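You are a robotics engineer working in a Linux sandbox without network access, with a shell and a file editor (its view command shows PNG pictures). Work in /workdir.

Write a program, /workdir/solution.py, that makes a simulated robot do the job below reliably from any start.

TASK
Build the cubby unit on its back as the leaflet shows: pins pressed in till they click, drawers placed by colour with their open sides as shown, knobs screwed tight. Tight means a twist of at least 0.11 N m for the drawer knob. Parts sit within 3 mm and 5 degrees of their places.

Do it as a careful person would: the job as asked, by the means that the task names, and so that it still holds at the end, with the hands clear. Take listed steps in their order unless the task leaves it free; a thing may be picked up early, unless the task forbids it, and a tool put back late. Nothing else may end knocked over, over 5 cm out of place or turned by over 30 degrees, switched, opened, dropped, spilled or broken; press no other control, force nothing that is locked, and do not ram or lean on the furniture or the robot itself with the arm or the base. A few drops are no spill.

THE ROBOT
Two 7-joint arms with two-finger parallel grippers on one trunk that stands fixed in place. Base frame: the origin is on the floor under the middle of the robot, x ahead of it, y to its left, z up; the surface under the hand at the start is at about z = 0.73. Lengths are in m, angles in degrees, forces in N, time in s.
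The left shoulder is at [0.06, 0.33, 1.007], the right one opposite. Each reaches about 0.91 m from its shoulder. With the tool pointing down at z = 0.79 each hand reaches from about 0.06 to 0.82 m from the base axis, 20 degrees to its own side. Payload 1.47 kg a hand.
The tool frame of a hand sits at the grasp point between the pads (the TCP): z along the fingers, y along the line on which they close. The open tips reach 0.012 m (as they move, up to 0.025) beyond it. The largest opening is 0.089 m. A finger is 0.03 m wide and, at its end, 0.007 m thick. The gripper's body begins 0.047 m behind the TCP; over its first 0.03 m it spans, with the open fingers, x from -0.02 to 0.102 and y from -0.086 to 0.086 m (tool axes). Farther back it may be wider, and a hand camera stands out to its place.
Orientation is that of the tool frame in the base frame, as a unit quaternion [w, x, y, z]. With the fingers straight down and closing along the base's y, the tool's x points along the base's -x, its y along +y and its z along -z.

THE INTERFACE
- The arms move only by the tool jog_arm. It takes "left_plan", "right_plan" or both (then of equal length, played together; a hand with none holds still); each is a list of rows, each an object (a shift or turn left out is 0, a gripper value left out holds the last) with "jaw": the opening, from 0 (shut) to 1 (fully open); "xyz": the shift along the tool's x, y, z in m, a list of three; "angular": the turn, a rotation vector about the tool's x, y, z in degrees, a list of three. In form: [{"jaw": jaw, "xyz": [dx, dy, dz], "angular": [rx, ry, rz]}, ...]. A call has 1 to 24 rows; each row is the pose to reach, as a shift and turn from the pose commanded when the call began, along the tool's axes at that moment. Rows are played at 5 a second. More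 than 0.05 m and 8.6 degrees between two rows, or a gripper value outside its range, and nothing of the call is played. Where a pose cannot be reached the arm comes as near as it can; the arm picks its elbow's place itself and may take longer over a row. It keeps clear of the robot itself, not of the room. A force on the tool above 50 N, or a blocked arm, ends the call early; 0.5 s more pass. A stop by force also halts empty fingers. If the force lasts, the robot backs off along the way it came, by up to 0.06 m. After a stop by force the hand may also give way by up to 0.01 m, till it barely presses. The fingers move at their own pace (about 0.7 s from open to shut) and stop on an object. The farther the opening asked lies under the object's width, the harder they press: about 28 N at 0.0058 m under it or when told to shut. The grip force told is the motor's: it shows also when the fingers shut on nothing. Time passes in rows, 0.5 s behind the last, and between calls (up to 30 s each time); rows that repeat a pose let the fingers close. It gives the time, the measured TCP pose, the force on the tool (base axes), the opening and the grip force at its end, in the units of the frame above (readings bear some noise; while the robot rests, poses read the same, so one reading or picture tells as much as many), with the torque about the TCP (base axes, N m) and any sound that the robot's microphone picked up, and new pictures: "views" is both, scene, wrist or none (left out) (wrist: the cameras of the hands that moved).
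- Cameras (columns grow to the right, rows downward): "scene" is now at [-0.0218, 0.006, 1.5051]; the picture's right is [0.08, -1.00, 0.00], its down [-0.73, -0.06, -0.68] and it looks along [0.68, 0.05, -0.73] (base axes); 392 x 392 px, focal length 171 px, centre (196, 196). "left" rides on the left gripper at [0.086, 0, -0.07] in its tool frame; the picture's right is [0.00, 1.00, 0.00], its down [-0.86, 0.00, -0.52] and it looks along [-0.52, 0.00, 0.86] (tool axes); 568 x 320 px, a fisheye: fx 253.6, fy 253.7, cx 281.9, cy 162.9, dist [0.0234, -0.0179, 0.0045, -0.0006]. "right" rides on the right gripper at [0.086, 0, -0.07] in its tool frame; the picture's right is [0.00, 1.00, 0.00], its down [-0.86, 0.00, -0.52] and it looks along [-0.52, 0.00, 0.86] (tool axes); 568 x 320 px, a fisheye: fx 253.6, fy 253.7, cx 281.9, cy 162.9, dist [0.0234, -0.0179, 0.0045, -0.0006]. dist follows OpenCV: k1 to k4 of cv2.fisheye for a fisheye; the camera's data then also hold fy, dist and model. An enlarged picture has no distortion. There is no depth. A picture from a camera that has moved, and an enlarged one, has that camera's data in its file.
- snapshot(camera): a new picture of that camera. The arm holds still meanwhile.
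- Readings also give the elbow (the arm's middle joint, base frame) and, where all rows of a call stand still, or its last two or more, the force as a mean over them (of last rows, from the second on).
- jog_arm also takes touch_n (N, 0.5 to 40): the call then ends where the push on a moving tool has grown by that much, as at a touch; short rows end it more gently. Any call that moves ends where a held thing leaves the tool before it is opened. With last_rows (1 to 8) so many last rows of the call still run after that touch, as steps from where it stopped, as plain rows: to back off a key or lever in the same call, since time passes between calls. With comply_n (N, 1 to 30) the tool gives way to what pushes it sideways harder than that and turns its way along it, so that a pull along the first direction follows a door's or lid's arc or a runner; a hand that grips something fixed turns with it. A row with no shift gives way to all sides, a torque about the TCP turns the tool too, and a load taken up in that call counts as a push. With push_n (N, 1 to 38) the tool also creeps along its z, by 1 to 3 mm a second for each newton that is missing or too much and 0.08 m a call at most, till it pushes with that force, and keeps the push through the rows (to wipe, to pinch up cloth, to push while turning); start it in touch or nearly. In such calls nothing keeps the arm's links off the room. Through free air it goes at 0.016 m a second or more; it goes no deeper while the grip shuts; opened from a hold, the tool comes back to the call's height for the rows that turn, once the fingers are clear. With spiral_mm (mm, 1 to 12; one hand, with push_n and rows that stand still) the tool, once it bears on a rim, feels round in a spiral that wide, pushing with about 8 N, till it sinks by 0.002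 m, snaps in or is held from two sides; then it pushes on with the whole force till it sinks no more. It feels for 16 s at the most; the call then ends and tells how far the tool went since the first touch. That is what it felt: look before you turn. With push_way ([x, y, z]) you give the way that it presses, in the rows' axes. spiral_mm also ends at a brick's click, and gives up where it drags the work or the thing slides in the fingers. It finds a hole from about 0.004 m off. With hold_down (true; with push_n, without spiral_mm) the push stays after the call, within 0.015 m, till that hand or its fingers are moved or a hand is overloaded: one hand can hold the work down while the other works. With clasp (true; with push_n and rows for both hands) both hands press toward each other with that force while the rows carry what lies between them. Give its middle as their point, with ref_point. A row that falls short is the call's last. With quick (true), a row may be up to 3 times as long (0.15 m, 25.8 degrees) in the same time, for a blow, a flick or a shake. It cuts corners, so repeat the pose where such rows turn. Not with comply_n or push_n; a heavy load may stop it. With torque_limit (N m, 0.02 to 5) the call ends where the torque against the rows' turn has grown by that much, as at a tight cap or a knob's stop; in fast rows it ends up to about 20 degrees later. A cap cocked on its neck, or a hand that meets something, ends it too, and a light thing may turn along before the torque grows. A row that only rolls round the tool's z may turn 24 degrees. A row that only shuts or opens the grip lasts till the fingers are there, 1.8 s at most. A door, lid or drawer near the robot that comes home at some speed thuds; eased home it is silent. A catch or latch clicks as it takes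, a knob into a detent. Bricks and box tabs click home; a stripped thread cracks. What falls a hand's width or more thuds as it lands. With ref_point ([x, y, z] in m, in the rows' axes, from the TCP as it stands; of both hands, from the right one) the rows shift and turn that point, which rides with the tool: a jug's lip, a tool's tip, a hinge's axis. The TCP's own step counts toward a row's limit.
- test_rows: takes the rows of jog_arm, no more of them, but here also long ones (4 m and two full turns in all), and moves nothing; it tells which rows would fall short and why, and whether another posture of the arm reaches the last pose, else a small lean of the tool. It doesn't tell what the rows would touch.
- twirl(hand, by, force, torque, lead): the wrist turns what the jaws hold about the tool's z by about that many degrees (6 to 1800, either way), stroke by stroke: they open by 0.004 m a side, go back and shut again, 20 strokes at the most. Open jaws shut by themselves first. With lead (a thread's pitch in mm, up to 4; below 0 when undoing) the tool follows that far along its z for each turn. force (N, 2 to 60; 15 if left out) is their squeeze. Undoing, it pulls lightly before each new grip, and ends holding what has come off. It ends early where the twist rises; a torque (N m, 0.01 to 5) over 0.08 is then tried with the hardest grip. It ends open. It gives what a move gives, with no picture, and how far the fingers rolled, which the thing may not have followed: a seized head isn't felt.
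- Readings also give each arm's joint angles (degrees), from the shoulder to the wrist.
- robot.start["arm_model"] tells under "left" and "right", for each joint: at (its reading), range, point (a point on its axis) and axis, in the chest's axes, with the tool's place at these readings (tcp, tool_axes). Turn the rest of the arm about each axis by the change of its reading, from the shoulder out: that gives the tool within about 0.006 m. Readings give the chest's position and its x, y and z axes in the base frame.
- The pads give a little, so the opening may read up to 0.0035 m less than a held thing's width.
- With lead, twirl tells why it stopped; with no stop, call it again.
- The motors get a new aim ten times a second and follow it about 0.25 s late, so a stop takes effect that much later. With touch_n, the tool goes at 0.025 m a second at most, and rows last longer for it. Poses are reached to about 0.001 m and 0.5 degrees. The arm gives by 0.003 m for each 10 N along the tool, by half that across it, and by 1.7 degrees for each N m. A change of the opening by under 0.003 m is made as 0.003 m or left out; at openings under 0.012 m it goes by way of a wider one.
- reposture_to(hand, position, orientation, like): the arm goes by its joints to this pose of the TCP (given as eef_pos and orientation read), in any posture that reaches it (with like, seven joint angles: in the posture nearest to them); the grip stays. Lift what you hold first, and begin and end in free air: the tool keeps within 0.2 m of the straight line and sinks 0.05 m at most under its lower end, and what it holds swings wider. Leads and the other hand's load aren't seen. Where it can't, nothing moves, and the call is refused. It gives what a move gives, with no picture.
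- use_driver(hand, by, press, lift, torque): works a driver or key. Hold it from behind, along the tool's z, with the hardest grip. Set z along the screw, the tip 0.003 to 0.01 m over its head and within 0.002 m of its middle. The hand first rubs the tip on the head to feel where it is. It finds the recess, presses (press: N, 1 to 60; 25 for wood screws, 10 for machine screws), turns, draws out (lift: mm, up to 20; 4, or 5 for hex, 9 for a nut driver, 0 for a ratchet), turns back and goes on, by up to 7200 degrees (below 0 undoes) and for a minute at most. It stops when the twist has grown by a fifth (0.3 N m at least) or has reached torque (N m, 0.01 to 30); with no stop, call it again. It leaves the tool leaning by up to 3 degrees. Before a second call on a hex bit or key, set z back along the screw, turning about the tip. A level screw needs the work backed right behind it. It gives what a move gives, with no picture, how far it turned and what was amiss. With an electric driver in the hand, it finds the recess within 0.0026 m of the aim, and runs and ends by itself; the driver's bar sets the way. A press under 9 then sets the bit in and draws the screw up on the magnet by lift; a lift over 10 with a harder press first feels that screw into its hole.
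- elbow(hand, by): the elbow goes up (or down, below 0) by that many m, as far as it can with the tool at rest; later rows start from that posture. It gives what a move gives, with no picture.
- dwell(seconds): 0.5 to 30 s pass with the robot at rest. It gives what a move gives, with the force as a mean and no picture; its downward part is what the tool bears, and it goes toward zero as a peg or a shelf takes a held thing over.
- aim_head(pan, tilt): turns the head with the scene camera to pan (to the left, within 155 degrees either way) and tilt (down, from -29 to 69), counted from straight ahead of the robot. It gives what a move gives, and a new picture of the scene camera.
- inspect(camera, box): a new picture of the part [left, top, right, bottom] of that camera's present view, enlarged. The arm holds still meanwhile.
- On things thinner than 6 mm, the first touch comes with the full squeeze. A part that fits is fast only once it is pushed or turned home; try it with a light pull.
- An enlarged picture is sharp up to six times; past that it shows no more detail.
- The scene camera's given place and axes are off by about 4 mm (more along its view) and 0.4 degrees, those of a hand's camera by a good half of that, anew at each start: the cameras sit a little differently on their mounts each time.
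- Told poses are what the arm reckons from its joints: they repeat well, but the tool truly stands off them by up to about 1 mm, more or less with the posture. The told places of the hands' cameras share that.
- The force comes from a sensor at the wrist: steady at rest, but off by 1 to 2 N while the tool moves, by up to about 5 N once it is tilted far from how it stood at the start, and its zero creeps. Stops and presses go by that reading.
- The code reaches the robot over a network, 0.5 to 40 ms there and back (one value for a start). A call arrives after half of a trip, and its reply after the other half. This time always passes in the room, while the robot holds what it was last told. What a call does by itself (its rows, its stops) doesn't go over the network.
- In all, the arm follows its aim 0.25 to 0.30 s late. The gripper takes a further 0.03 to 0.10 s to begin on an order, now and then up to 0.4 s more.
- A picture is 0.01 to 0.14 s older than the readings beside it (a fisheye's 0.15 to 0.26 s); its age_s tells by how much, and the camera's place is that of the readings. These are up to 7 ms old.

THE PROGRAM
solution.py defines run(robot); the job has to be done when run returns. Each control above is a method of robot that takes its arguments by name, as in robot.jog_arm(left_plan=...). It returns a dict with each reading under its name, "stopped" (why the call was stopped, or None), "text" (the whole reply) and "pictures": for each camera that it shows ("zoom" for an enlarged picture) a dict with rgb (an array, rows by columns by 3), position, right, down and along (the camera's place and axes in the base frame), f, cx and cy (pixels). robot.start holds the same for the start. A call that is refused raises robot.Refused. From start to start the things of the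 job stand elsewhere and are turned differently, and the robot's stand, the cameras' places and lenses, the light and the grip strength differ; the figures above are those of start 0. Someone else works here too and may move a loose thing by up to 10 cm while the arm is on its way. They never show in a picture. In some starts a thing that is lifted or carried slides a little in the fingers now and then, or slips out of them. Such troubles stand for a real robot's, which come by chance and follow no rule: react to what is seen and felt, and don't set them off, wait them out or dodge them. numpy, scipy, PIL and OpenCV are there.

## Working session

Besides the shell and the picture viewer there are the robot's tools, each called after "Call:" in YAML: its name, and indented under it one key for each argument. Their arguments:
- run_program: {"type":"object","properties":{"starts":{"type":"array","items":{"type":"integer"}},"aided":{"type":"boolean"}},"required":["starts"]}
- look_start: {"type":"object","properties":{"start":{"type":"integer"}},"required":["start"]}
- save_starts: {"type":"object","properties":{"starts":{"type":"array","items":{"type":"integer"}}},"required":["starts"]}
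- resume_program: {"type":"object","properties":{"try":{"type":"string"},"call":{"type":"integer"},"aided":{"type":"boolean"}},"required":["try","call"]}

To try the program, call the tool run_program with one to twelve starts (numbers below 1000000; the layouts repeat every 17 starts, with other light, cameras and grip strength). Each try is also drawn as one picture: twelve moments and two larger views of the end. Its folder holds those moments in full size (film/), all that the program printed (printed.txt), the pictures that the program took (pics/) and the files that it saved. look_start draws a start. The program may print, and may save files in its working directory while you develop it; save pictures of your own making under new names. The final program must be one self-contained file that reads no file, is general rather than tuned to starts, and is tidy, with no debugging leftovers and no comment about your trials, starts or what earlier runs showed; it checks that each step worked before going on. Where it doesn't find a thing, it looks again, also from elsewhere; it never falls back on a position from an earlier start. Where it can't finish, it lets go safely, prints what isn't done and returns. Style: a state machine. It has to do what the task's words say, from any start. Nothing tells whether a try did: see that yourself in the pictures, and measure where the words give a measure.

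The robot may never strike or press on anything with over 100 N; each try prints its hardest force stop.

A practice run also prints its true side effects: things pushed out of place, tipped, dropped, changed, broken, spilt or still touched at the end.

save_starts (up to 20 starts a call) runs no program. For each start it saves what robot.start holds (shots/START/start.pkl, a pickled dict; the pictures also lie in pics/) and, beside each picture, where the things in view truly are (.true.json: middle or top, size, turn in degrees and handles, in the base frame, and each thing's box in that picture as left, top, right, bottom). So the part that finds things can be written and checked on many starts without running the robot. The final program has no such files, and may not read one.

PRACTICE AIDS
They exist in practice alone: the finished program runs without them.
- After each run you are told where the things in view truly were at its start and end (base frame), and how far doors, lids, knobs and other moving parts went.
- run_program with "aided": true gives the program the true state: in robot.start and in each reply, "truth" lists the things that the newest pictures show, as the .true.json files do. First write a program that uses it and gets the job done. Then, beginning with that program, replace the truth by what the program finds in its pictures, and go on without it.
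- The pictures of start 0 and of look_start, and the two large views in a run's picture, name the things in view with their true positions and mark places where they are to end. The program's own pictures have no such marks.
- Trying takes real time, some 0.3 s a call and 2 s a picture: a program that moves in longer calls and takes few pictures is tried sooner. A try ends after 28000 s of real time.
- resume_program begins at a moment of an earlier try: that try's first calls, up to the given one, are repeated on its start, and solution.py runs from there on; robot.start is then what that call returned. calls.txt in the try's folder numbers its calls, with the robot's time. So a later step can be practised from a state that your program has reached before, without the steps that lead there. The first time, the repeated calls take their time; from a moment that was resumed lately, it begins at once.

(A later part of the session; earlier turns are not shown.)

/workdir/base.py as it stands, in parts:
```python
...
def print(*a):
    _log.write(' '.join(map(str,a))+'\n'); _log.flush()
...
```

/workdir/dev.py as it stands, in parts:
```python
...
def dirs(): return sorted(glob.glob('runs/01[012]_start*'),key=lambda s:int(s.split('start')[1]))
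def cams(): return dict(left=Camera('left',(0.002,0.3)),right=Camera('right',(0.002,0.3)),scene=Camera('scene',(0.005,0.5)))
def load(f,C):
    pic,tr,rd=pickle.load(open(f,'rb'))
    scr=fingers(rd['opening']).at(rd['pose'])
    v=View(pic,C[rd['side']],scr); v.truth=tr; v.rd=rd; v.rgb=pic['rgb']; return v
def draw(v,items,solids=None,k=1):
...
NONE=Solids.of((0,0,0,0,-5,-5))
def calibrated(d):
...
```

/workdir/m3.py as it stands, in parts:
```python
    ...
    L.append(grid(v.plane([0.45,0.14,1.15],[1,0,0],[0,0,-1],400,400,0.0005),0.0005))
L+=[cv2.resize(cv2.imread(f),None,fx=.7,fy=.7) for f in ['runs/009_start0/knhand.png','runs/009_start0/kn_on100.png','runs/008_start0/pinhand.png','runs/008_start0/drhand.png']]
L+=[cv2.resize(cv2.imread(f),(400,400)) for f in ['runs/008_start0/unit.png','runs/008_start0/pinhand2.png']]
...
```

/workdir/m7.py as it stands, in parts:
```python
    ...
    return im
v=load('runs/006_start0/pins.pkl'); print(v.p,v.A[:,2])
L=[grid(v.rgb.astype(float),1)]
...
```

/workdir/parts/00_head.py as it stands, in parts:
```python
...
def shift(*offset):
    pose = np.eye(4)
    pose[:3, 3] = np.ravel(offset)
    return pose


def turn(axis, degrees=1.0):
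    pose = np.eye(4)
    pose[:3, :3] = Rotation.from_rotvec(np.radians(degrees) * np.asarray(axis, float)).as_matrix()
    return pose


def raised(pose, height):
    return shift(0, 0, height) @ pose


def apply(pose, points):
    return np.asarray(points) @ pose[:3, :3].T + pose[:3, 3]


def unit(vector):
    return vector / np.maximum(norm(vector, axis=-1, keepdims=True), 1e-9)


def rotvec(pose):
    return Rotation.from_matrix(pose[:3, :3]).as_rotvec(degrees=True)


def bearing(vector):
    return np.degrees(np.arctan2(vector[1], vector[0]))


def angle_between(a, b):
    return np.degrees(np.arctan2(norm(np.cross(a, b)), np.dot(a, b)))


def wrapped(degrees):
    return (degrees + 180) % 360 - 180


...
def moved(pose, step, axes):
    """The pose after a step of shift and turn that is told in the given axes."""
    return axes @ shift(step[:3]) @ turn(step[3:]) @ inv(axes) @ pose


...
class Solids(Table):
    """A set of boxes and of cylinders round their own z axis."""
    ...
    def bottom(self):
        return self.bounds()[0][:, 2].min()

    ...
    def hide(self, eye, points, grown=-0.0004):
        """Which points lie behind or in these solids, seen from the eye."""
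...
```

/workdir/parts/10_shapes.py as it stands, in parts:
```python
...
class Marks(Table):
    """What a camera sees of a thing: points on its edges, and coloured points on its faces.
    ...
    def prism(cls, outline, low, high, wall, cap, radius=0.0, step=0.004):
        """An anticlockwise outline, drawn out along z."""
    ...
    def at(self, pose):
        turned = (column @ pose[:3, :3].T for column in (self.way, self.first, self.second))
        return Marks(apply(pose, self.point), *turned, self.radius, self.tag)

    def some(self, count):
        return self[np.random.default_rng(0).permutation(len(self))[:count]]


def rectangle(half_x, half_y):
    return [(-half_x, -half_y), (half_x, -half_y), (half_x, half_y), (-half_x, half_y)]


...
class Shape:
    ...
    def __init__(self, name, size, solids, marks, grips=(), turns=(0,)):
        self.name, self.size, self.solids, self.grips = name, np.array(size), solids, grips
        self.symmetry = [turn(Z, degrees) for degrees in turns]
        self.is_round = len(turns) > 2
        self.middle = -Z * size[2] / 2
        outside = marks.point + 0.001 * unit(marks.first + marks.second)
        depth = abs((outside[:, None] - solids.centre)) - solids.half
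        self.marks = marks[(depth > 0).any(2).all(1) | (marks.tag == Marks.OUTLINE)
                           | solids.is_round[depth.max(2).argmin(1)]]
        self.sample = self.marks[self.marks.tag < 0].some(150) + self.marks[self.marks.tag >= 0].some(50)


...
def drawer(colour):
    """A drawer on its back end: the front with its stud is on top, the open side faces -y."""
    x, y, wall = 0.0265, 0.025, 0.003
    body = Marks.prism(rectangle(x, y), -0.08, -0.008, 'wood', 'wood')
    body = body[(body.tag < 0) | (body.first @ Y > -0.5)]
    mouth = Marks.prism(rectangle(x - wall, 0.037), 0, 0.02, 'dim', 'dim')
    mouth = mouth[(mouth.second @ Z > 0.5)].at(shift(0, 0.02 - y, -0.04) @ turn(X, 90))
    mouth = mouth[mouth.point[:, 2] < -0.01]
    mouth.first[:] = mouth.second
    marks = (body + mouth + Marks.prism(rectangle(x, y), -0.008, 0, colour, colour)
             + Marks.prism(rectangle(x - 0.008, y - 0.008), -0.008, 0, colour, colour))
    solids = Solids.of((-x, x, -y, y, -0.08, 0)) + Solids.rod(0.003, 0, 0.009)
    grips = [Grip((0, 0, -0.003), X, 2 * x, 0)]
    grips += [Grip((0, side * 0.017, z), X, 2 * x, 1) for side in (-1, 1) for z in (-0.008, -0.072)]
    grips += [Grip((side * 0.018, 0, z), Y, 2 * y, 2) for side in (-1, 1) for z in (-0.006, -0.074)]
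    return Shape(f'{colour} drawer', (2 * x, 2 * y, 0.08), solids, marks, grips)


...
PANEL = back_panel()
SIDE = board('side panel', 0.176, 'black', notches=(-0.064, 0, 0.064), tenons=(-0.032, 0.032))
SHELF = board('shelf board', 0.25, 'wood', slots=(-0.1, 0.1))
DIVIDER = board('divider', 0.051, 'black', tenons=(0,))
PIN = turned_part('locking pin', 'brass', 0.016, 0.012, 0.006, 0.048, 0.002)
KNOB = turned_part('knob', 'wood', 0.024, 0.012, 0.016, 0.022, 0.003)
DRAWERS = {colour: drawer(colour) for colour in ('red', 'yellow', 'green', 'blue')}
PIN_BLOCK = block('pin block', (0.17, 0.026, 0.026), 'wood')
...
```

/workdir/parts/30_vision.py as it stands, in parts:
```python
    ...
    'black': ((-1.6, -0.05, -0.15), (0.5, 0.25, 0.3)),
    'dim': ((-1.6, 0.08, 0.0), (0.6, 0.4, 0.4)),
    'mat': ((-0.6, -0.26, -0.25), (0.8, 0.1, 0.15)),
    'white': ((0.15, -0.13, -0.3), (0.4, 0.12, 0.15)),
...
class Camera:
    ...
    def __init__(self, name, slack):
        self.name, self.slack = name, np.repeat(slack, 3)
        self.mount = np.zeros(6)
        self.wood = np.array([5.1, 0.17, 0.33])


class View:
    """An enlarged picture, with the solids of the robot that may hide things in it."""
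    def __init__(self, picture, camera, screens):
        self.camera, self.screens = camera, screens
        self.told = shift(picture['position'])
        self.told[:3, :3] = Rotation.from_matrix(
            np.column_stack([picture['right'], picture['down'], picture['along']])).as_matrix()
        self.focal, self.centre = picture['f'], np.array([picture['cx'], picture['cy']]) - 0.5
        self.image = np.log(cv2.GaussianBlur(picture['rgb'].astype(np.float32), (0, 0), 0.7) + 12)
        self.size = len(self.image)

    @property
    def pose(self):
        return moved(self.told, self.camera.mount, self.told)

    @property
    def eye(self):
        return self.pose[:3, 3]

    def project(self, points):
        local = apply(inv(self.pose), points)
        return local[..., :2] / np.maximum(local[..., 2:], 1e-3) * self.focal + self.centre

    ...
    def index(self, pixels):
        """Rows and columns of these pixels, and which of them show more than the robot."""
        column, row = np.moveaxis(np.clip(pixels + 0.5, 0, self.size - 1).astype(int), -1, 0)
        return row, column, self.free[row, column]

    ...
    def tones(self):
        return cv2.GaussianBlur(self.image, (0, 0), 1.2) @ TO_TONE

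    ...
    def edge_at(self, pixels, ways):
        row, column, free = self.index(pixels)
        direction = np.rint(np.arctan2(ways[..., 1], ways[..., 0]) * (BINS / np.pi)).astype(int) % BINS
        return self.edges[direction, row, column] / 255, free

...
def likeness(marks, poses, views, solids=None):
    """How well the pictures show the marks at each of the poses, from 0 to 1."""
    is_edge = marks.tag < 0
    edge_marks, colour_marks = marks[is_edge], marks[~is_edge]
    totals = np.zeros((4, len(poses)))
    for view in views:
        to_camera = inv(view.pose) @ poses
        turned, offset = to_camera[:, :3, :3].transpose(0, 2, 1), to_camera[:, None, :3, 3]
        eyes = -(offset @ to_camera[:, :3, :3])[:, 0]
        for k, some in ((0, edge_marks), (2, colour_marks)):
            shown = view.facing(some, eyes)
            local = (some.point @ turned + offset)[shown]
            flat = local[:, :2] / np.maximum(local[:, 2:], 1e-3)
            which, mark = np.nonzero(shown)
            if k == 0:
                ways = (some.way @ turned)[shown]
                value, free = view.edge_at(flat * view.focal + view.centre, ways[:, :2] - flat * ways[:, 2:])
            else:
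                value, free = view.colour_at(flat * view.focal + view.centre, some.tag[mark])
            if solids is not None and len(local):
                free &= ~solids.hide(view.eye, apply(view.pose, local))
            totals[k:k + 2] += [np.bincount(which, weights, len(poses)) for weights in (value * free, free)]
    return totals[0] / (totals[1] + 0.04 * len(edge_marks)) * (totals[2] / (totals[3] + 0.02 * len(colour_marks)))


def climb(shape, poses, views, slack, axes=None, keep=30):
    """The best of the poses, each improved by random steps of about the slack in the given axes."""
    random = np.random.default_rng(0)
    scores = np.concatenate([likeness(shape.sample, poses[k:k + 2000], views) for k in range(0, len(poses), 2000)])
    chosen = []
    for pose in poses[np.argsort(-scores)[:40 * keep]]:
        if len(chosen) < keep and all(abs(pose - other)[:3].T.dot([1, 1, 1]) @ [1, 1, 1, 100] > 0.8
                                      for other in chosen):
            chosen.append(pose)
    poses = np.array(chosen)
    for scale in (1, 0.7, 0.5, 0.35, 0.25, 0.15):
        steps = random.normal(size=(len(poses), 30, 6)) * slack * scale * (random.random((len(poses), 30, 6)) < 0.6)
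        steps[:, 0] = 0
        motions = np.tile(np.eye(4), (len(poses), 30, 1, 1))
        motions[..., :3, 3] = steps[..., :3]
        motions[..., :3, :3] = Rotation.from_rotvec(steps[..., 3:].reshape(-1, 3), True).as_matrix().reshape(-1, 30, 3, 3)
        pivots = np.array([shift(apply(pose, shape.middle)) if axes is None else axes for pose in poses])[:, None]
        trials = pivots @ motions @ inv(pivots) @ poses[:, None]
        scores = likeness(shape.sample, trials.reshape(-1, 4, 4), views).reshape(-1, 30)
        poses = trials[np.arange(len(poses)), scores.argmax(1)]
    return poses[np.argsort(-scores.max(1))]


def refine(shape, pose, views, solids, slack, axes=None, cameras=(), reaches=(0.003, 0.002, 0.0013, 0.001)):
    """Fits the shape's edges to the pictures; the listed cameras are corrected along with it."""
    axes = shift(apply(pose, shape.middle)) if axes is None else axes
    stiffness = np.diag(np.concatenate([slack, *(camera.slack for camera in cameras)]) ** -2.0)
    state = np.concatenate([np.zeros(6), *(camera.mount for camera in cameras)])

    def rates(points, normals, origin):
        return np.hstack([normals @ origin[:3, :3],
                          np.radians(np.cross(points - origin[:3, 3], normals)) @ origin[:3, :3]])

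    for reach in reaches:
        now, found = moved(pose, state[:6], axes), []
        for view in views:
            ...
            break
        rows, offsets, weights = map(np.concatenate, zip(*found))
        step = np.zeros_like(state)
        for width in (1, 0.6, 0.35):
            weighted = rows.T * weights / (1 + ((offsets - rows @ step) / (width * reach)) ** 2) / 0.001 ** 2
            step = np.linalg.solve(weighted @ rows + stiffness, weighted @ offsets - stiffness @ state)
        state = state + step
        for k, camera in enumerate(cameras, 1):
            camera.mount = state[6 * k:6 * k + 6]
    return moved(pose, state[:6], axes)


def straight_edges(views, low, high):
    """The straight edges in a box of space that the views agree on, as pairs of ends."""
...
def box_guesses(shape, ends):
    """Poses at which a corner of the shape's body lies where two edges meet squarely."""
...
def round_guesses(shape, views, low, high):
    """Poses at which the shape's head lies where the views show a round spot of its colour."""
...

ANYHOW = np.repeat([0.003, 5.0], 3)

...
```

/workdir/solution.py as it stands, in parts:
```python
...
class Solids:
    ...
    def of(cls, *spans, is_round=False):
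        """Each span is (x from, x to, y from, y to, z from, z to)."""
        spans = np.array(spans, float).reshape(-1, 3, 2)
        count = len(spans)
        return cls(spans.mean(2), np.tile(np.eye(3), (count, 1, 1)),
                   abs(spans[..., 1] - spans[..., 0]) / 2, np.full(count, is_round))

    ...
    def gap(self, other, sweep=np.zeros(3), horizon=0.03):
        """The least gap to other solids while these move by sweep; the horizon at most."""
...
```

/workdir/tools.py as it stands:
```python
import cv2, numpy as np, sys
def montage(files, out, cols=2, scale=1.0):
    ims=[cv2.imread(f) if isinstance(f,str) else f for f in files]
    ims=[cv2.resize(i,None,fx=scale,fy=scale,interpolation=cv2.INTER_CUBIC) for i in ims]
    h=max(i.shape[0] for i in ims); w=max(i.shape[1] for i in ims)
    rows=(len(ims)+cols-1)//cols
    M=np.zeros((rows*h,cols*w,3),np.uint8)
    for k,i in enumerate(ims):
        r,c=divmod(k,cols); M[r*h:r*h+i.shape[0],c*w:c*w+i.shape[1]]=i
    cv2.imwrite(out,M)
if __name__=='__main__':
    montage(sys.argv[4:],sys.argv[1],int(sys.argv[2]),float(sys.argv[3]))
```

View /workdir/tmp/a.png

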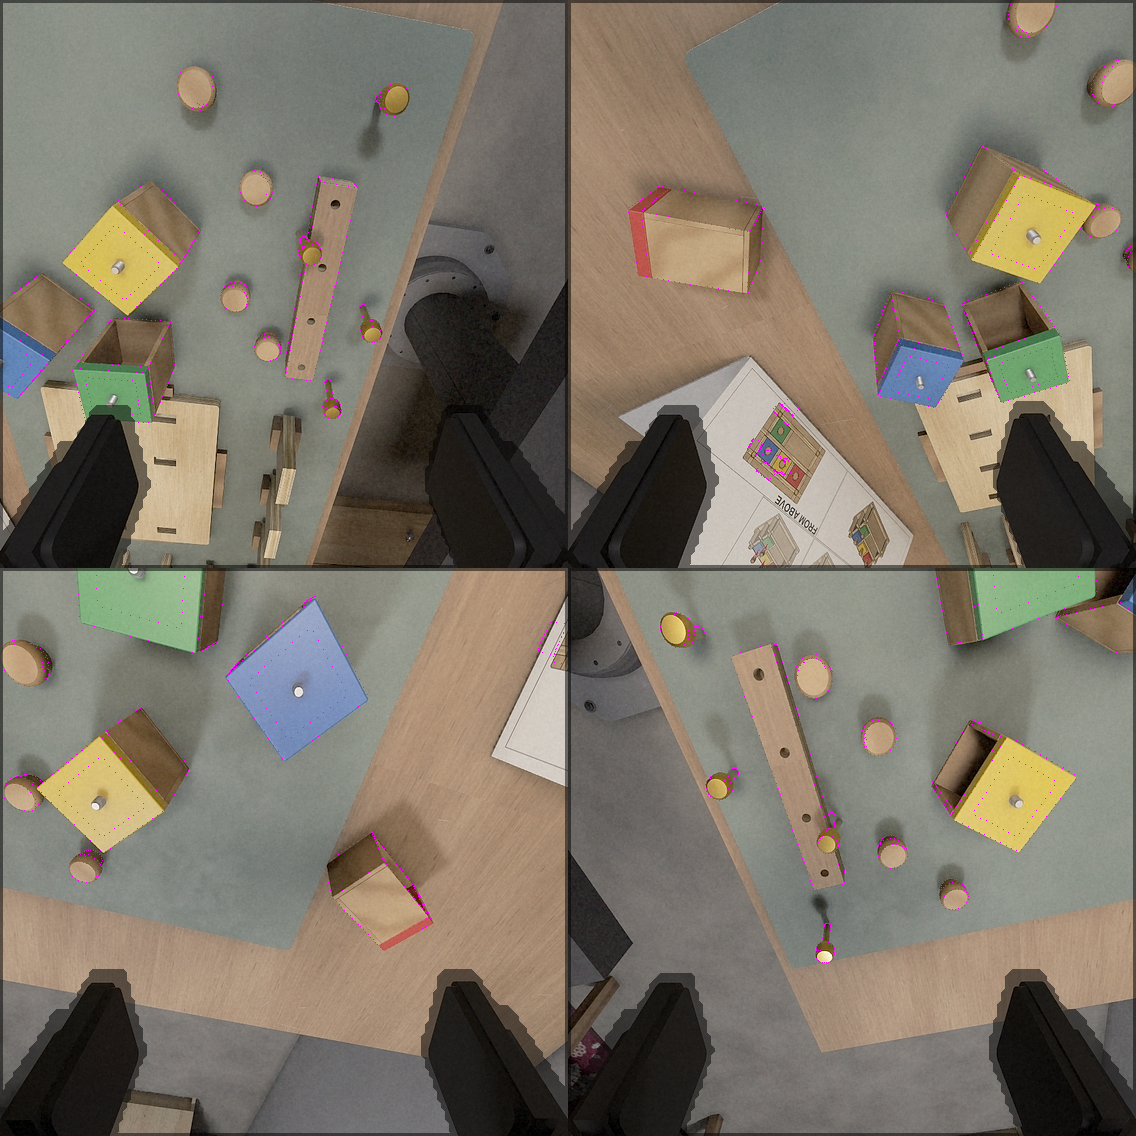

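```bash
cd /workdir; python3 - <<'E'
s=open('parts/10_shapes.py').read()
a=s.index('    body = Marks.prism(rectangle(x, y), -0.08'); b=s.index('    solids = Solids.of((-x, x, -y, y, -0.08, 0))')
s=s[:a]+'''    body = Marks.prism(rectangle(x, y), -0.08, -0.008, 'wood', 'wood')
    front = Marks.prism(rectangle(x - 0.008, y - 0.008), -0.008, 0, colour, colour)
    marks = (body[(body.tag < 0) | (body.first @ Y > -0.5)] + front[front.tag >= 0]
             + Marks.prism(rectangle(x, y), -0.008, 0, colour, colour))
'''+s[b:]
s=s.replace("x, y, wall = 0.0265, 0.025, 0.003","x, y = 0.0265, 0.025").replace("'dim', ","")
s=s.replace('''        self.sample = self.marks[self.marks.tag < 0].some(150) + self.marks[self.marks.tag >= 0].some(50)
''','''        self.sample, self.sketch = (self.marks[self.marks.tag < 0].some(3 * count)
                                    + self.marks[self.marks.tag >= 0].some(count) for count in (50, 12))
''')
open('parts/10_shapes.py','w').write(s)
s=open('parts/30_vision.py').read()
s=s.replace("    'dim': ((-1.6, 0.08, 0.0), (0.6, 0.4, 0.4)),\n","")
s=s.replace('''        self.size = len(self.image)

    @property
    def pose(self):
        return moved(self.told, self.camera.mount, self.told)

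    @property
    def eye(self):
        return self.pose[:3, 3]
''','''        self.size = len(self.image)

    @property
    def pose(self):
        return self.told @ self.camera.mount

    @property
    def eye(self):
        return self.pose[:3, 3]
''').replace("self.mount = np.zeros(6)\n        self.wood = np.array([5.1, 0.17, 0.33])","self.mount = np.eye(4)\n        self.wood = np.array([5.15, 0.15, 0.26])")
s=s.replace("*(camera.mount for camera in cameras)])","*([*camera.mount[:3, 3], *rotvec(camera.mount)] for camera in cameras)])")
s=s.replace("camera.mount = state[6 * k:6 * k + 6]","camera.mount = moved(np.eye(4), state[6 * k:6 * k + 6], np.eye(4))")
a=s.index('def climb('); b=s.index('def refine(')
s=s[:a]+'''def distinct(poses, count):
    """The first so many of the poses that are not much like an earlier one."""
    chosen = poses[:1]
    for pose in poses[1:]:
        if len(chosen) < count and (norm((pose - chosen)[:, :3], axis=1) @ [1, 1, 1, 60]).min() > 0.5:
            chosen = np.concatenate([chosen, [pose]])
    return chosen


def climb(shape, poses, views, slack, axes=None, keep=16):
    """The best of the poses, each improved by random steps of about the slack in the given axes."""
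    for marks, count in ((shape.sketch[shape.sketch.tag >= 0], 10000), (shape.sketch, 1500), (shape.sample, 600)):
        scores = [likeness(marks, poses[k:k + 500], views) for k in range(0, len(poses), 500)]
        poses = poses[np.argsort(-np.concatenate(scores))[:count]]
    poses, random, tries = distinct(poses, keep), np.random.default_rng(0), 24
    for scale in (1, 0.7, 0.5, 0.35, 0.2):
        steps = random.normal(size=(tries, 6)) * slack * scale * (random.random((tries, 6)) < 0.6)
        motions = np.array([np.eye(4)] + [shift(step[:3]) @ turn(step[3:]) for step in steps])
        pivots = np.array([shift(apply(pose, shape.middle)) if axes is None else axes for pose in poses])[:, None]
        trials = pivots @ motions @ inv(pivots) @ poses[:, None]
        scores = likeness(shape.sample, trials.reshape(-1, 4, 4), views).reshape(len(poses), -1)
        poses = trials[np.arange(len(poses)), scores.argmax(1)]
    scores = scores.max(1)
    return distinct(poses[np.argsort(-scores)[:np.sum(scores >= 0.45 * scores.max())]], keep)


'''+s[b:]
s=s.replace("    return totals[0] / (totals[1] + 0.04 * len(edge_marks)) * (totals[2] / (totals[3] + 0.02 * len(colour_marks)))",
"""    colour = totals[2] / (totals[3] + 0.02 * len(colour_marks))
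    return colour * totals[0] / (totals[1] + 0.04 * len(edge_marks)) if len(edge_marks) else colour""")
a=s.index('ANYHOW =')
s=s[:a]+'''def anyhow(shape):
    """The slack of a pose that is free in every way."""
    return np.repeat([0.003, 0.25 / max(shape.size)], 3)


def sliding(shape):
    """The slack of a pose that rests on a level."""
    return anyhow(shape) * [1, 1, 0.01, 0.002, 0.002, 1]


def match(shape, pose, views, solids):
    return likeness(shape.marks, pose[None], views, solids + shape.solids.at(pose))[0]


def levelled(shape, pose, levels):
    """The pose squarely at rest on one of the levels, if it nearly is so."""
    axis = 2 if shape.is_round else abs(pose[2, :3]).argmax()
    up, middle = pose[:3, axis] * np.sign(pose[2, axis]), shift(apply(pose, shape.middle))
    if angle_between(up, Z) > 3 * anyhow(shape)[3] or abs(pose[2, axis]) < 0.9:
        return None
    pose = moved(pose, [0, 0, 0, *unit(np.cross(up, Z)) * angle_between(up, Z)], middle)
    rise = min(np.array(levels) - shape.solids.at(pose).bottom(), key=abs)
    return raised(pose, rise) if abs(rise) < 0.0045 else None


def openness(pose, views, solids):
    """How much the pictures speak for a drawer's open side being where this pose has it."""
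    across = (-0.0248, -0.018, -0.009, 0, 0.009, 0.018, 0.0248)
    points = apply(pose, [[(x, -0.025, z) for x in across] for z in np.linspace(-0.012, -0.06, 8)])
    evidence = 0
    for view in views:
        facing = unit(points[3, 3] - view.eye) @ pose[:3, 1]
        row, column, free = view.index(view.project(points))
        shown = (free & ~solids.hide(view.eye, points.reshape(-1, 3)).reshape(free.shape)).all(1)
        if facing > 0.15 and shown.any():
            light = view.image[row, column].mean(2)[shown]
            contrast = np.median(light[:, [0, -1]].mean(1) - np.median(light[:, 1:-1], 1))
            evidence += facing * shown.mean() * np.clip(contrast - 0.15, -0.15, 0.3)
    return evidence


def settle(shape, pose, views, solids, levels):
    """A rough pose made exact: how well it matches, the pose and the slack that it has."""
    slack = anyhow(shape)
    pose = refine(shape, pose, views, solids, slack)
    level = levelled(shape, pose, levels)
    if level is not None:
        level = refine(shape, level, views, solids, sliding(shape))
        if match(shape, level, views, solids) > 0.88 * match(shape, pose, views, solids):
            pose, slack = level, sliding(shape)
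    if shape in DRAWERS.values():
        turned = [pose @ turn(Z, degrees) for degrees in (0, 90, 180, 270)]
        turned = [refine(shape, pose if level is None else next(
            p for p in (levelled(shape, pose, levels), pose) if p is not None), views, solids, slack) for pose in turned]
        DBG.append((shape.name,[(round(bearing(p[:,0])),round(match(shape, p, views, solids),2),round(openness(p, views, solids),2)) for p in turned]))
        pose = max(turned, key=lambda pose: match(shape, pose, views, solids) + openness(pose, views, solids))
    return match(shape, pose, views, solids), pose, slack


def guesses(shapes, views, low, high):
    """Yields the shapes that may be in a box of space, each with a rough pose."""
    ends = None
    for shape in shapes:
        if shape.is_round:
            poses = round_guesses(shape, views, low, high)
        else:
            ends = straight_edges(views, low, high) if ends is None else ends
            poses = box_guesses(shape, ends)
        middles = (poses @ [*shape.middle, 1])[:, :3]
        poses = poses[middles[:, 2] - abs(poses[:, 2, :3]) @ shape.size / 2 > low[2] - 0.006]
        if len(poses):
            for pose in climb(shape, poses, views, anyhow(shape), keep=40 if shape.is_round else 16):
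                yield shape, pose
'''
open('parts/30_vision.py','w').write(s)
E
sed -i 's/^NONE=/DBG=[]\nNONE=/' dev.py
cat > t2.py <<'E'
from dev import *
ds=dirs(); group=sys.argv[1]
for k in map(int,sys.argv[2:]):
    d=ds[k]; C,u,vs=calibrated(d); kit=u[:3,3]
    names,shapes,lo,hi={'R':('rs0 rs1 rs2 rs3 sc1',[*DRAWERS.values(),PIN_BLOCK,PIN,KNOB],(-.25,-.48,-.025),(.28,-.11,.1)),
       'L':('ls0 ls2 lc0 lc1 lc2 sc2 sc0',[SIDE,SHELF,DIVIDER],(-.25,-.15,-.025),(.2,.48,.1))}[group]
    vs=[load(f'{d}/{n}.pkl',C) for n in names.split() if glob.glob(f'{d}/{n}.pkl')]
    t=time.time(); known=PANEL.solids.at(u)+Solids.of((.17,.4,-.2,.3,-.02,.2)).at(u)
    found=sorted(((match(sh,p,vs,known),sh,p) for sh,p in guesses(shapes,vs,kit+lo,kit+hi)),key=lambda f:-f[0]); acc=[]
    out=[]
    for s,sh,p in found:
        if s>0.15 and sh.solids.at(p).gap(known)>-0.005:
            DBG.clear(); s,p,sl=settle(sh,p,vs,known,[.73,.742,.754])
            if sh.solids.at(p).gap(known)<-0.003 and sh is not PIN: continue
            known+=sh.solids.at(p); acc.append((sh,p)); m=apply(p,sh.middle)
            tr=min(vs[0].truth,key=lambda t:norm(np.array(t['centre'])[:2]-m[:2]))
            near=norm(m[:2]-tr['centre'][:2])<.02; tilt=angle_between(Z,p[:3,2])
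            o='%s %.2f'%(sh.name.split()[-1 if sh is PIN else 0],s)
            if tilt>.3: o+=' tilt %.0f z%.0f'%(tilt,(m-kit)[2]*1e3)
            if near and norm((m-tr['centre'])[:2])>.002: o+=' off%s'%((m-tr['centre'])*1e3).round(0)
            if 'drawer' in sh.name and near:
                e=wrapped(bearing(p[:,0])-tr['yaw']); sc=sorted([a+b for _,a,b in DBG[0][1]]); o+=' m%.2f'%(sc[-1]-sc[-2])
                if abs(e)>2 and tilt<5: o+=' WRONG %.0f %s'%(e,[tuple(map(float,x)) for x in DBG[0][1]])
            out.append(o)
    print(k,round(time.time()-t),'|'.join(sorted(out)),flush=True)
    montage([draw(v,acc,known) for v in vs[:4]],f'tmp/a{k}.png',2,1)
E
(OMP_NUM_THREADS=1 python3 t2.py R 0 1 2 3 4 5 6 7 8 > tmp/o1 &  OMP_NUM_THREADS=1 python3 t2.py R 9 10 11 12 13 14 15 16 > tmp/o2; wait); cat tmp/o1 tmp/o2
```

```text
0 5 blue 0.58 m0.03|green 0.59 m0.05 WRONG 180 [(-68.0, 0.59, -0.05), (20.0, 0.48, -0.11), (112.0, 0.59, 0.0), (-160.0, 0.48, 0.0)]|knob 0.27 tilt 168 z63 off[-1. 12. 64.]|knob 0.27 tilt 86 z-18|knob 0.29 tilt 85 z-17|knob 0.31 tilt 85 z15|knob 0.42 tilt 171 z1|knob 0.48|knob 0.48|knob 0.49|pin 0.07 tilt 2 z-26 off[-16.  -7. -38.]|pin 0.24 tilt 27 z38|pin 0.29|pin 0.33|pin 0.36|yellow 0.58 m0.18
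1 6 blue 0.45 m0.11|green 0.55 m0.00 WRONG -180 [(-109.0, 0.55, 0.0), (-19.0, 0.45, -0.04), (71.0, 0.55, 0.0), (161.0, 0.46, 0.0)]|knob 0.29 tilt 2 z79 off[ 5. 11. 80.]|knob 0.47|knob 0.49|knob 0.49|knob 0.51|pin 0.16 tilt 91 z68|pin 0.17 tilt 84 z91|pin 0.28|pin 0.28 tilt 97 z74|pin 0.31 tilt 25 z21 off[ 9.  0. 12.]|pin 0.39|red 0.54 m0.03 WRONG 180 [(108.0, 0.54, 0.0), (-163.0, 0.49, 0.01), (-72.0, 0.53, -0.02), (17.0, 0.49, -0.04)]|yellow 0.60 m0.16
2 5 blue 0.57 m0.07|green 0.64 m0.08|knob 0.52|knob 0.52|knob 0.54|knob 0.56|pin 0.12 tilt 85 z75|pin 0.31|pin 0.33|pin 0.34|pin 0.35|red 0.60 m0.06 WRONG 180 [(-153.0, 0.6, -0.06), (-63.0, 0.51, -0.0), (27.0, 0.6, 0.0), (117.0, 0.52, 0.0)]|yellow 0.53 m0.23
3 6 blue 0.52 m0.17|green 0.55 off[ 0.  2. -4.] m0.02 WRONG -91 [(8.0, 0.59, -0.11), (97.0, 0.55, 0.05), (-172.0, 0.58, 0.0), (-83.0, 0.54, -0.01)]|knob 0.27 tilt 7 z73|knob 0.31 tilt 131 z69|knob 0.49|knob 0.49 tilt 48 z35|knob 0.51|knob 0.52|knob 0.55|pin 0.08 tilt 16 z6 off[-9. -4. -6.]|pin 0.16 tilt 96 z95|pin 0.30 tilt 84 z78|pin 0.33|pin 0.35|red 0.54 m0.03|yellow 0.63 m0.17
4 5 blue 0.49 m0.16|green 0.54 m0.06|knob 0.43 tilt 48 z26|knob 0.45|knob 0.46|knob 0.47|knob 0.51|pin 0.19 tilt 131 z122|pin 0.19 tilt 85 z90|pin 0.26 tilt 85 z74|pin 0.32|pin 0.32|pin 0.32|pin 0.34|red 0.40 m0.04 WRONG -90 [(167.0, 0.48, -0.03), (-103.0, 0.4, 0.09), (-13.0, 0.47, -0.02), (77.0, 0.41, 0.0)]|yellow 0.58 m0.14
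5 5 green 0.53 off[ 2.  0. -4.] m0.00 WRONG -90 [(147.0, 0.56, 0.0), (-123.0, 0.53, -0.0), (-33.0, 0.55, -0.16), (57.0, 0.53, 0.03)]|knob 0.20 tilt 176 z0 off[  0.  -6. -16.]|knob 0.31 tilt 88 z-2|knob 0.31 tilt 89 z12|knob 0.32 tilt 93 z-6|knob 0.50|knob 0.50 tilt 172 z1|knob 0.51|knob 0.54|pin 0.12 tilt 90 z73|pin 0.25 tilt 88 z92|pin 0.27 off[ 3. -4. 26.]|pin 0.30|pin 0.30 tilt 92 z76 off[ 3.  0. 60.]|pin 0.31|pin 0.32 tilt 9 z0|pin 0.34|red 0.50 m0.05|yellow 0.53 m0.14
6 6 blue 0.50 m0.07|green 0.57 m0.01|knob 0.32 tilt 80 z13|knob 0.46 tilt 174 z1|knob 0.52|knob 0.53|knob 0.53|pin 0.20 tilt 93 z90|pin 0.25|pin 0.25|pin 0.34|pin 0.35|red 0.53 m0.04 WRONG -180 [(124.0, 0.53, 0.0), (-149.0, 0.48, -0.02), (-56.0, 0.52, -0.03), (31.0, 0.48, 0.0)]|yellow 0.59 m0.15
7 5 blue 0.55 m0.02|green 0.61 m0.12|knob 0.27 tilt 52 z27|knob 0.44 tilt 133 z5 off[-2.  5.  6.]|knob 0.47|knob 0.53|knob 0.54|pin 0.05 tilt 123 z33|pin 0.26 tilt 85 z89|pin 0.28 tilt 85 z74|pin 0.36 tilt 67 z-3 off[16. -1.  6.]|pin 0.37|pin 0.38|red 0.54 m0.02|yellow 0.60 m0.16
8 5 blue 0.58 m0.01 WRONG 180 [(-100.0, 0.58, -0.01), (-10.0, 0.49, -0.09), (80.0, 0.58, 0.0), (170.0, 0.5, 0.0)]|green 0.57 m0.19|knob 0.25 tilt 87 z-16|knob 0.38 tilt 91 z4 off[ -3. -16. -23.]|knob 0.51|knob 0.52|knob 0.52|knob 0.52|pin 0.01 tilt 147 z-8|pin 0.27 tilt 92 z75|pin 0.28|pin 0.29|pin 0.32|pin 0.37|red 0.28 tilt 88 z102|red 0.55 tilt 90 z3 off[-6.  1.  1.] m0.03|yellow 0.55 m0.03
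9 5 blue 0.53 m0.12|green 0.54 m0.17|knob 0.31 tilt 89 z0|knob 0.47|knob 0.47|knob 0.48|knob 0.49|pin 0.17 tilt 93 z88|pin 0.25 tilt 87 z77|pin 0.30|pin 0.30 tilt 11 z32|pin 0.31|pin 0.34|red 0.48 m0.11|yellow 0.53 m0.07
10 6 blue 0.53 m0.08|green 0.59 m0.02 WRONG -90 [(177.0, 0.61, 0.0), (-93.0, 0.59, 0.01), (-3.0, 0.61, -0.15), (87.0, 0.59, 0.04)]|knob 0.22 tilt 125 z54|knob 0.43 tilt 132 z23|knob 0.46 tilt 180 z-6|knob 0.51|knob 0.52|knob 0.54|pin 0.06 tilt 88 z7 off[-8. -3. -5.]|pin 0.20 tilt 75 z152|pin 0.33|pin 0.34|pin 0.34|red 0.50 m0.05|yellow 0.60 m0.09
11 6 blue 0.45 m0.12|green 0.56 m0.05|knob 0.25 tilt 134 z53|knob 0.31 tilt 171 z62 off[-3. 10. 63.]|knob 0.35 tilt 174 z59|knob 0.42 tilt 173 z0|knob 0.47 tilt 47 z35|knob 0.50|knob 0.50|knob 0.51|pin 0.08 tilt 129 z-8|pin 0.28|pin 0.28|pin 0.29|pin 0.32 tilt 5 z32|yellow 0.58 m0.12
12 6 blue 0.51 m0.15|green 0.55 m0.02|knob 0.29 tilt 80 z14|knob 0.30 tilt 126 z21|knob 0.33 tilt 172 z86|knob 0.48 tilt 171 z1|knob 0.52|knob 0.55|knob 0.55|pin 0.32|pin 0.36 tilt 137 z30|pin 0.38|pin 0.38|red 0.43 m0.08 WRONG 90 [(-178.0, 0.52, -0.06), (-88.0, 0.43, 0.12), (2.0, 0.51, -0.04), (92.0, 0.43, 0.0)]|yellow 0.61 m0.16
13 5 blue 0.54 m0.03|green 0.59 m0.18|knob 0.33 tilt 84 z-14|knob 0.52|knob 0.52|knob 0.52|knob 0.54|pin 0.30|pin 0.37|pin 0.37|pin 0.41|red 0.53 m0.01|yellow 0.59 m0.15
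14 8 blue 0.54 m0.07|green 0.58 m0.21|knob 0.51|knob 0.52|knob 0.53|knob 0.54|pin 0.31|pin 0.33|pin 0.36|pin 0.38|pin 0.62 tilt 180 z1|red 0.48 tilt 90 z2 off[-3.  2.  1.] m0.05|yellow 0.63 m0.22
15 7 blue 0.55 m0.18|green 0.60 m0.07|knob 0.51|knob 0.52|knob 0.54|knob 0.54|pin 0.32|pin 0.32|pin 0.39|pin 0.40|pin 0.67|red 0.59 m0.08|yellow 0.53 m0.03
16 8 blue 0.61 m0.13|green 0.62 m0.30|knob 0.30 tilt 90 z80|knob 0.33 tilt 94 z85|knob 0.53|knob 0.55|knob 0.55|knob 0.57|pin 0.31|pin 0.36|pin 0.38|pin 0.39|pin 0.63 tilt 180 z1|red 0.60 m0.07|yellow 0.53 m0.04 WRONG -90 [(-34.0, 0.6, -0.03), (56.0, 0.52, -0.03), (146.0, 0.59, -0.06), (-124.0, 0.53, 0.08)]
```

```bash
cd /workdir; cat > t3.py <<'E'
from dev import *
ds=dirs(); S={}; faces=[]; E={}
def truepose(t,kit):
    c=np.array(t['centre']); n=t['name']
    if t['tilt']>2: return None
    if 'small' in n and c[2]>0.78: return DRAWERS[n.split()[1]],shift(c[0],c[1],0.822)@turn(Z,t['yaw'])
    if 'knob' in n: return KNOB,shift(c[0],c[1],0.764)
    if 'pin' in n: return PIN,shift(c[0],c[1],c[2]+0.024)
    if 'side' in n: return SIDE,shift(c[0],c[1],0.82)@turn(Z,90)
    if 'shelf' in n: return SHELF,shift(c[0],c[1],0.812)@turn(Z,90)
    if 'div' in n: return DIVIDER,shift(c[0],c[1],0.82)@turn(Z,90)
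for k,d in enumerate(ds):
    C,u,vs=calibrated(d); kit=u[:3,3]
    vs=[load(f'{d}/{n}.pkl',C) for n in 'rs0 rs1 rs2 rs3 sc1 ls0 ls2 sc2'.split() if glob.glob(f'{d}/{n}.pkl')]
    it=[x for x in (truepose(t,kit) for t in vs[0].truth) if x]; known=sum(sh.solids.at(p) for sh,p in it)
    it2=[]
    for sh,p in it:
        others=sum(s.solids.at(q) for s,q in it if q is not p)
        p=refine(sh,p,vs,others,sliding(sh)); al=others+sh.solids.at(p)
        for v in vs:
            m=sh.marks.at(p); m=m[v.facing(m,v.eye)]; r,c,f=v.index(v.project(m.point)); f&=~al.hide(v.eye,m.point)
            for tag in set(m.tag[f&(m.tag>=0)]):
                for up in (0,1):
                    w=f&(m.tag==tag)&((m.first[:,2]>.5)==up)
                    S.setdefault((sh.name.split()[-1],COLOURS[tag],up),[]).append(v.tones[r[w],c[w]]-v.camera.wood)
            if sh in(PIN,KNOB):
                e,_=v.edge_at(v.project(m.point),v.project(m.point+1e-3*m.way)-v.project(m.point)); loc=apply(inv(p),m.point)
                for z,rr,t,x in zip(loc[f,2],norm(loc[f,:2],axis=1),m.tag[f],e[f]):
                    if t<0: E.setdefault((sh.name,round(rr*1e3),int(t),round(z*1e3) if t==-1 else 0),[]).append(x)
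            if 'drawer' in sh.name and k in(0,3,10,14,16):
                for q in (0,180):
                    pp=p@turn(Z,q); fc=unit(pp[:3,3]-.04*Z-v.eye)@pp[:3,1]
                    g=apply(pp,np.stack(np.broadcast_arrays(np.arange(-32,32)[None]*1e-3,-0.025,np.arange(5,-85,-1)[:,None]*1e-3),-1))
                    if fc>.25 and v.index(v.project(g))[2].mean()>.9:
                        im=cv2.remap(v.rgb,v.project(g).astype(np.float32),None,cv2.INTER_LINEAR)[...,::-1].copy(); im=(255*(im/255)**.7).astype(np.uint8)
                        cv2.putText(im,'%.2f'%(openness(pp,[v],others)/fc),(0,10),0,.35,(255,255,255)); faces.append((q,im))
for key in sorted(S):
    a=np.concatenate(S[key]); print(key,len(a),*np.percentile(a,[10,50,90],axis=0).T)
for key in sorted(E): print(key,len(E[key]),np.mean(E[key]).round(2))
faces.sort(key=lambda f:f[0]); montage([f[1] for f in faces],'tmp/a.png',12,1.6)
E
python3 t3.py
```

```text
('board', 'wood', 0) 6507 [-1.14 -0.85 -0.5 ] [-0.06  0.01  0.07] [-0.05  0.02  0.08]
('board', 'wood', 1) 1967 [-0.36 -0.07  0.08] [-0.03 -0.01  0.01] [-0.04 -0.01  0.01]
('divider', 'black', 0) 2490 [-1.51 -1.   -0.5 ] [-0.09 -0.02  0.08] [-0.09 -0.02  0.04]Traceback (most recent call last):
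  File "/workdir/t3.py", line 38, in <module>
    a=np.concatenate(S[key]); print(key,len(a),*np.percentile(a,[10,50,90],axis=0).T)
                                                ~~~~~~~~~~~~~^^^^^^^^^^^^^^^^^^^^^
    return _quantile_unchecked(
        a, q, axis, out, overwrite_input, method, keepdims, weights)
    return _ureduce(a,
                    func=_quantile_ureduce_func,
    ...<5 lines>...
                    overwrite_input=overwrite_input,
                    method=method)
    r = func(a, **kwargs)
    result = _quantile(arr,
                       quantiles=q,
    ...<2 lines>...
                       out=out,
                       weights=wgt)
    slices_having_nans = np.isnan(arr[-1, ...])
                                  ~~~^^^^^^^^^
IndexError: index -1 is out of bounds for axis 0 with size 0
```

View /workdir/tmp/a.png

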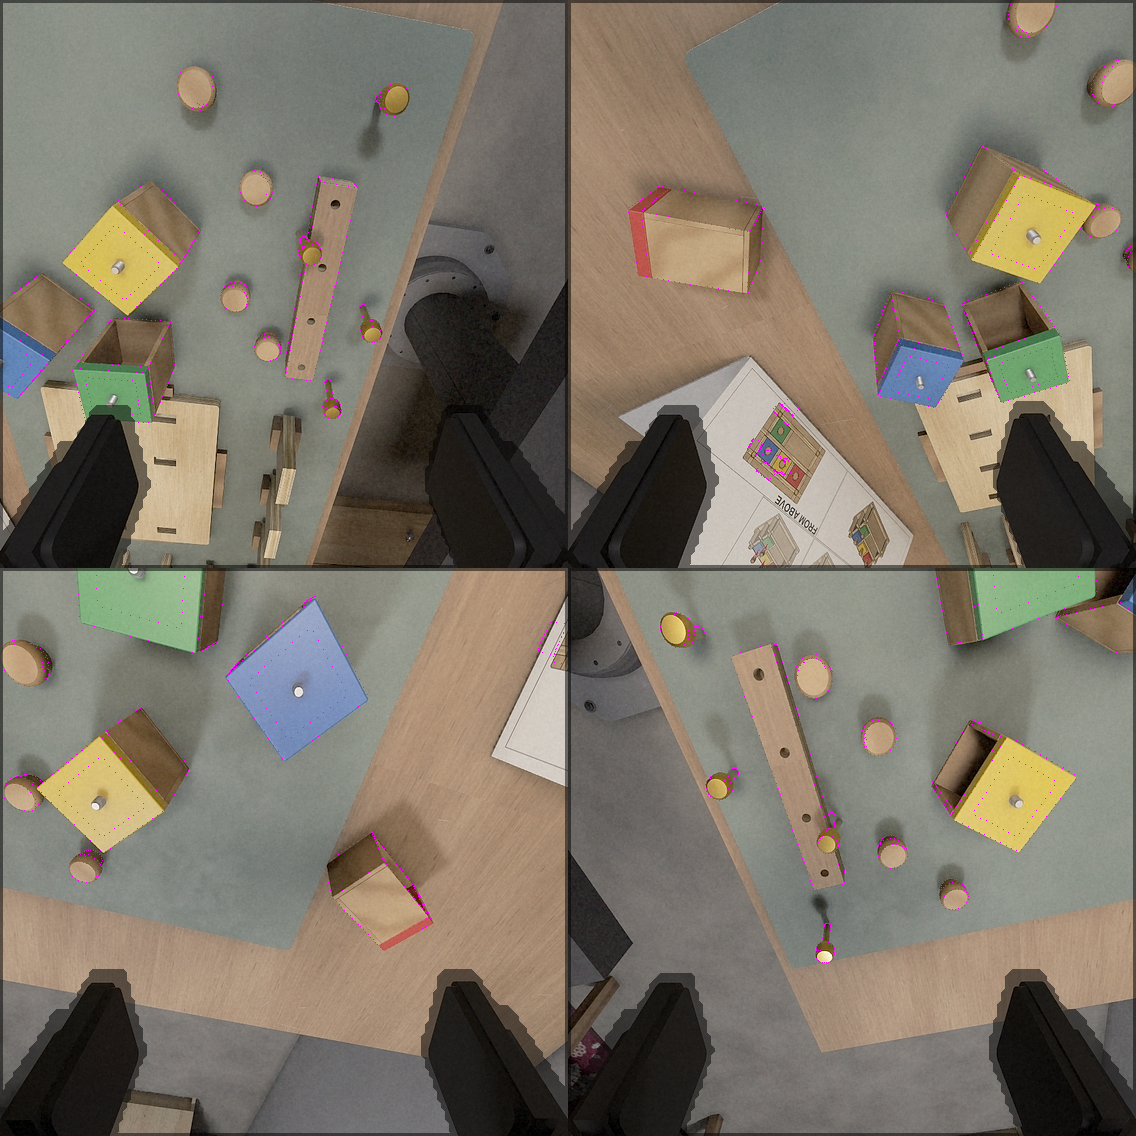

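```bash
cd /workdir; sed -i 's/a=np.concatenate(S\[key\]); print/a=np.concatenate(S[key]); len(a) and print/' t3.py; python3 t3.py
```

```text
('board', 'wood', 0) 6507 [-1.14 -0.85 -0.5 ] [-0.06  0.01  0.07] [-0.05  0.02  0.08]
('board', 'wood', 1) 1967 [-0.36 -0.07  0.08] [-0.03 -0.01  0.01] [-0.04 -0.01  0.01]
('divider', 'black', 0) 2490 [-1.51 -1.   -0.5 ] [-0.09 -0.02  0.08] [-0.09 -0.02  0.04]
('divider', 'wood', 0) 820 [-1.09 -0.77 -0.34] [-0.07 -0.02  0.03] [-0.09  0.01  0.1 ]
('divider', 'wood', 1) 569 [-0.23 -0.01  0.12] [-0.03 -0.01  0.02] [-0.04 -0.01  0.03]
('drawer', 'blue', 0) 376 [-0.93 -0.7  -0.46] [-0.56 -0.34 -0.12] [-0.7  -0.55 -0.35]
('drawer', 'blue', 1) 1128 [-0.4  -0.28 -0.12] [-0.53 -0.45 -0.3 ] [-0.67 -0.61 -0.53]
('drawer', 'green', 0) 648 [-0.99 -0.81 -0.55] [-0.72 -0.49 -0.29] [0.13 0.22 0.27]
('drawer', 'green', 1) 1715 [-0.43 -0.32 -0.18] [-0.66 -0.59 -0.46] [0.11 0.22 0.25]
('drawer', 'red', 0) 318 [-1.31 -0.87 -0.6 ] [0.37 0.61 0.8 ] [-0.15 -0.07  0.01]
('drawer', 'red', 1) 812 [-0.61 -0.41 -0.21] [0.34 0.57 0.73] [-0.25 -0.17 -0.13]
('drawer', 'wood', 0) 1674 [-1.13 -0.78 -0.5 ] [0.04 0.1  0.16] [0.04 0.11 0.21]
('drawer', 'yellow', 0) 782 [-0.91 -0.63 -0.35] [0.03 0.06 0.13] [0.38 0.59 0.9 ]
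('drawer', 'yellow', 1) 1954 [-0.19 -0.05  0.04] [-0.03 -0.    0.01] [0.15 0.51 0.76]
('knob', 'wood', 0) 4321 [-1.19 -0.7  -0.41] [-0.04  0.07  0.12] [-0.04  0.07  0.17]
('knob', 'wood', 1) 2723 [-0.22 -0.1   0.01] [0.04 0.06 0.09] [0.03 0.06 0.08]
('panel', 'black', 0) 2685 [-1.55 -0.94 -0.39] [-0.16 -0.08  0.01] [-0.13 -0.08 -0.01]
('panel', 'wood', 0) 1004 [-0.75 -0.35 -0.16] [-0.07  0.    0.05] [-0.08 -0.01  0.05]
('panel', 'wood', 1) 939 [-0.51 -0.07  0.11] [-0.03 -0.01  0.04] [-0.04 -0.01  0.05]
('pin', 'brass', 0) 3541 [-1.02 -0.82 -0.59] [-0.11  0.01  0.13] [-0.01  0.28  0.65]
('pin', 'brass', 1) 1865 [-0.57 -0.32  0.07] [-0.02  0.07  0.11] [0.27 0.5  0.55]
('knob', 8, -2, 0) 194 0.24
('knob', 8, -1, -22) 1113 0.56
('knob', 8, -1, -12) 229 0.55
('knob', 12, -2, 0) 697 0.58
('knob', 12, -1, -12) 1284 0.55
('knob', 12, -1, 0) 2731 0.61
('locking pin', 3, -2, 0) 1003 0.5
('locking pin', 3, -1, -48) 950 0.51
('locking pin', 8, -2, 0) 473 0.7
('locking pin', 8, -1, -12) 917 0.58
('locking pin', 8, -1, 0) 1853 0.63
```

View /workdir/tmp/a.png

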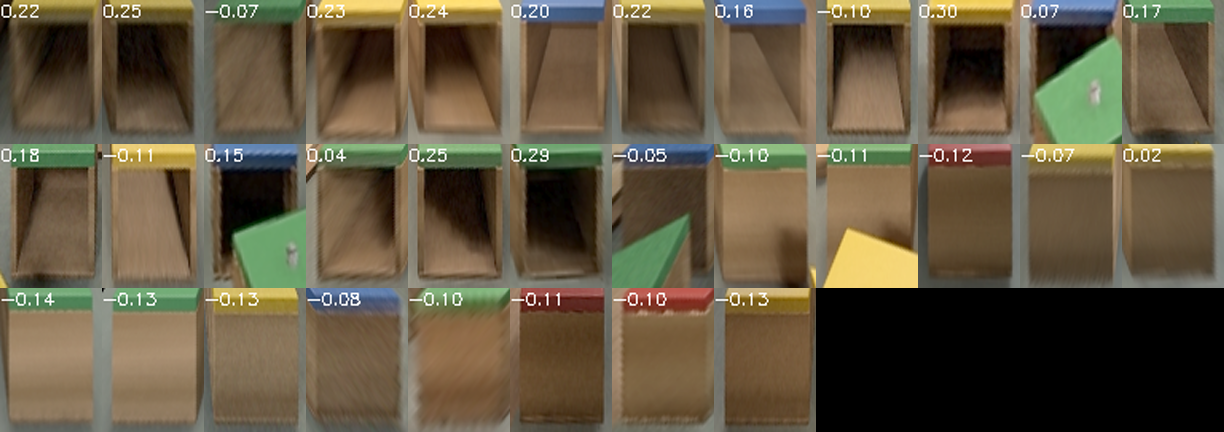

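```bash
cd /workdir; cat > t4.py <<'E'
from dev import *
import json
C=cams(); 
pic,tr,rd=pickle.load(open('runs/006_start0/pins.pkl','rb')); v=View(pic,C['right'],NONE); v.rgb=pic['rgb']
L=[]
def side(v,c,w,lo,hi,res=1e-4):
    s=unit((np.array(c)-v.eye)); r=unit(np.cross(s,Z)); up=np.cross(r,s)
    g=np.array(c)+np.arange(-w,w,res)[None,:,None]*r+np.arange(hi,lo,-res)[:,None,None]*up
    im=cv2.remap(v.rgb,v.project(g).astype(np.float32),None,cv2.INTER_CUBIC)[...,::-1].copy(); im=(255*(im/255)**.7).astype(np.uint8)
    for i in range(0,im.shape[0],20): cv2.line(im,(0,i),(10 if i%100 else 20,i),(0,0,255))
    for i in range(0,im.shape[1],20): cv2.line(im,(i,0),(i,10 if i%100 else 20),(0,0,255))
    print('elev',90-angle_between(-s,Z),norm(v.eye-c)); return im
for f in ['006_start0/pins','006_start0/knobs','009_start0/knhand']:
    pic,tr,rd=pickle.load(open(f'runs/{f}.pkl','rb')); v=View(pic,C['right'],NONE); v.rgb=pic['rgb']
    for t in tr:
        if 'knob' in t['name'] and v.index(v.project(np.array(t['centre'])))[2]: L.append(side(v,t['centre'],.02,-.02,.02))
montage(L[:4],'tmp/a.png',4,.8)
E
python3 t4.py
```

```text
elev 35.30428147120224 0.2870646442876587
elev 36.07650300547343 0.28172843306986256
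elev 51.01082155491013 0.20289095593446246
elev 50.667966570263744 0.20388217185423543
elev 46.501967752509735 0.124069819053628
```

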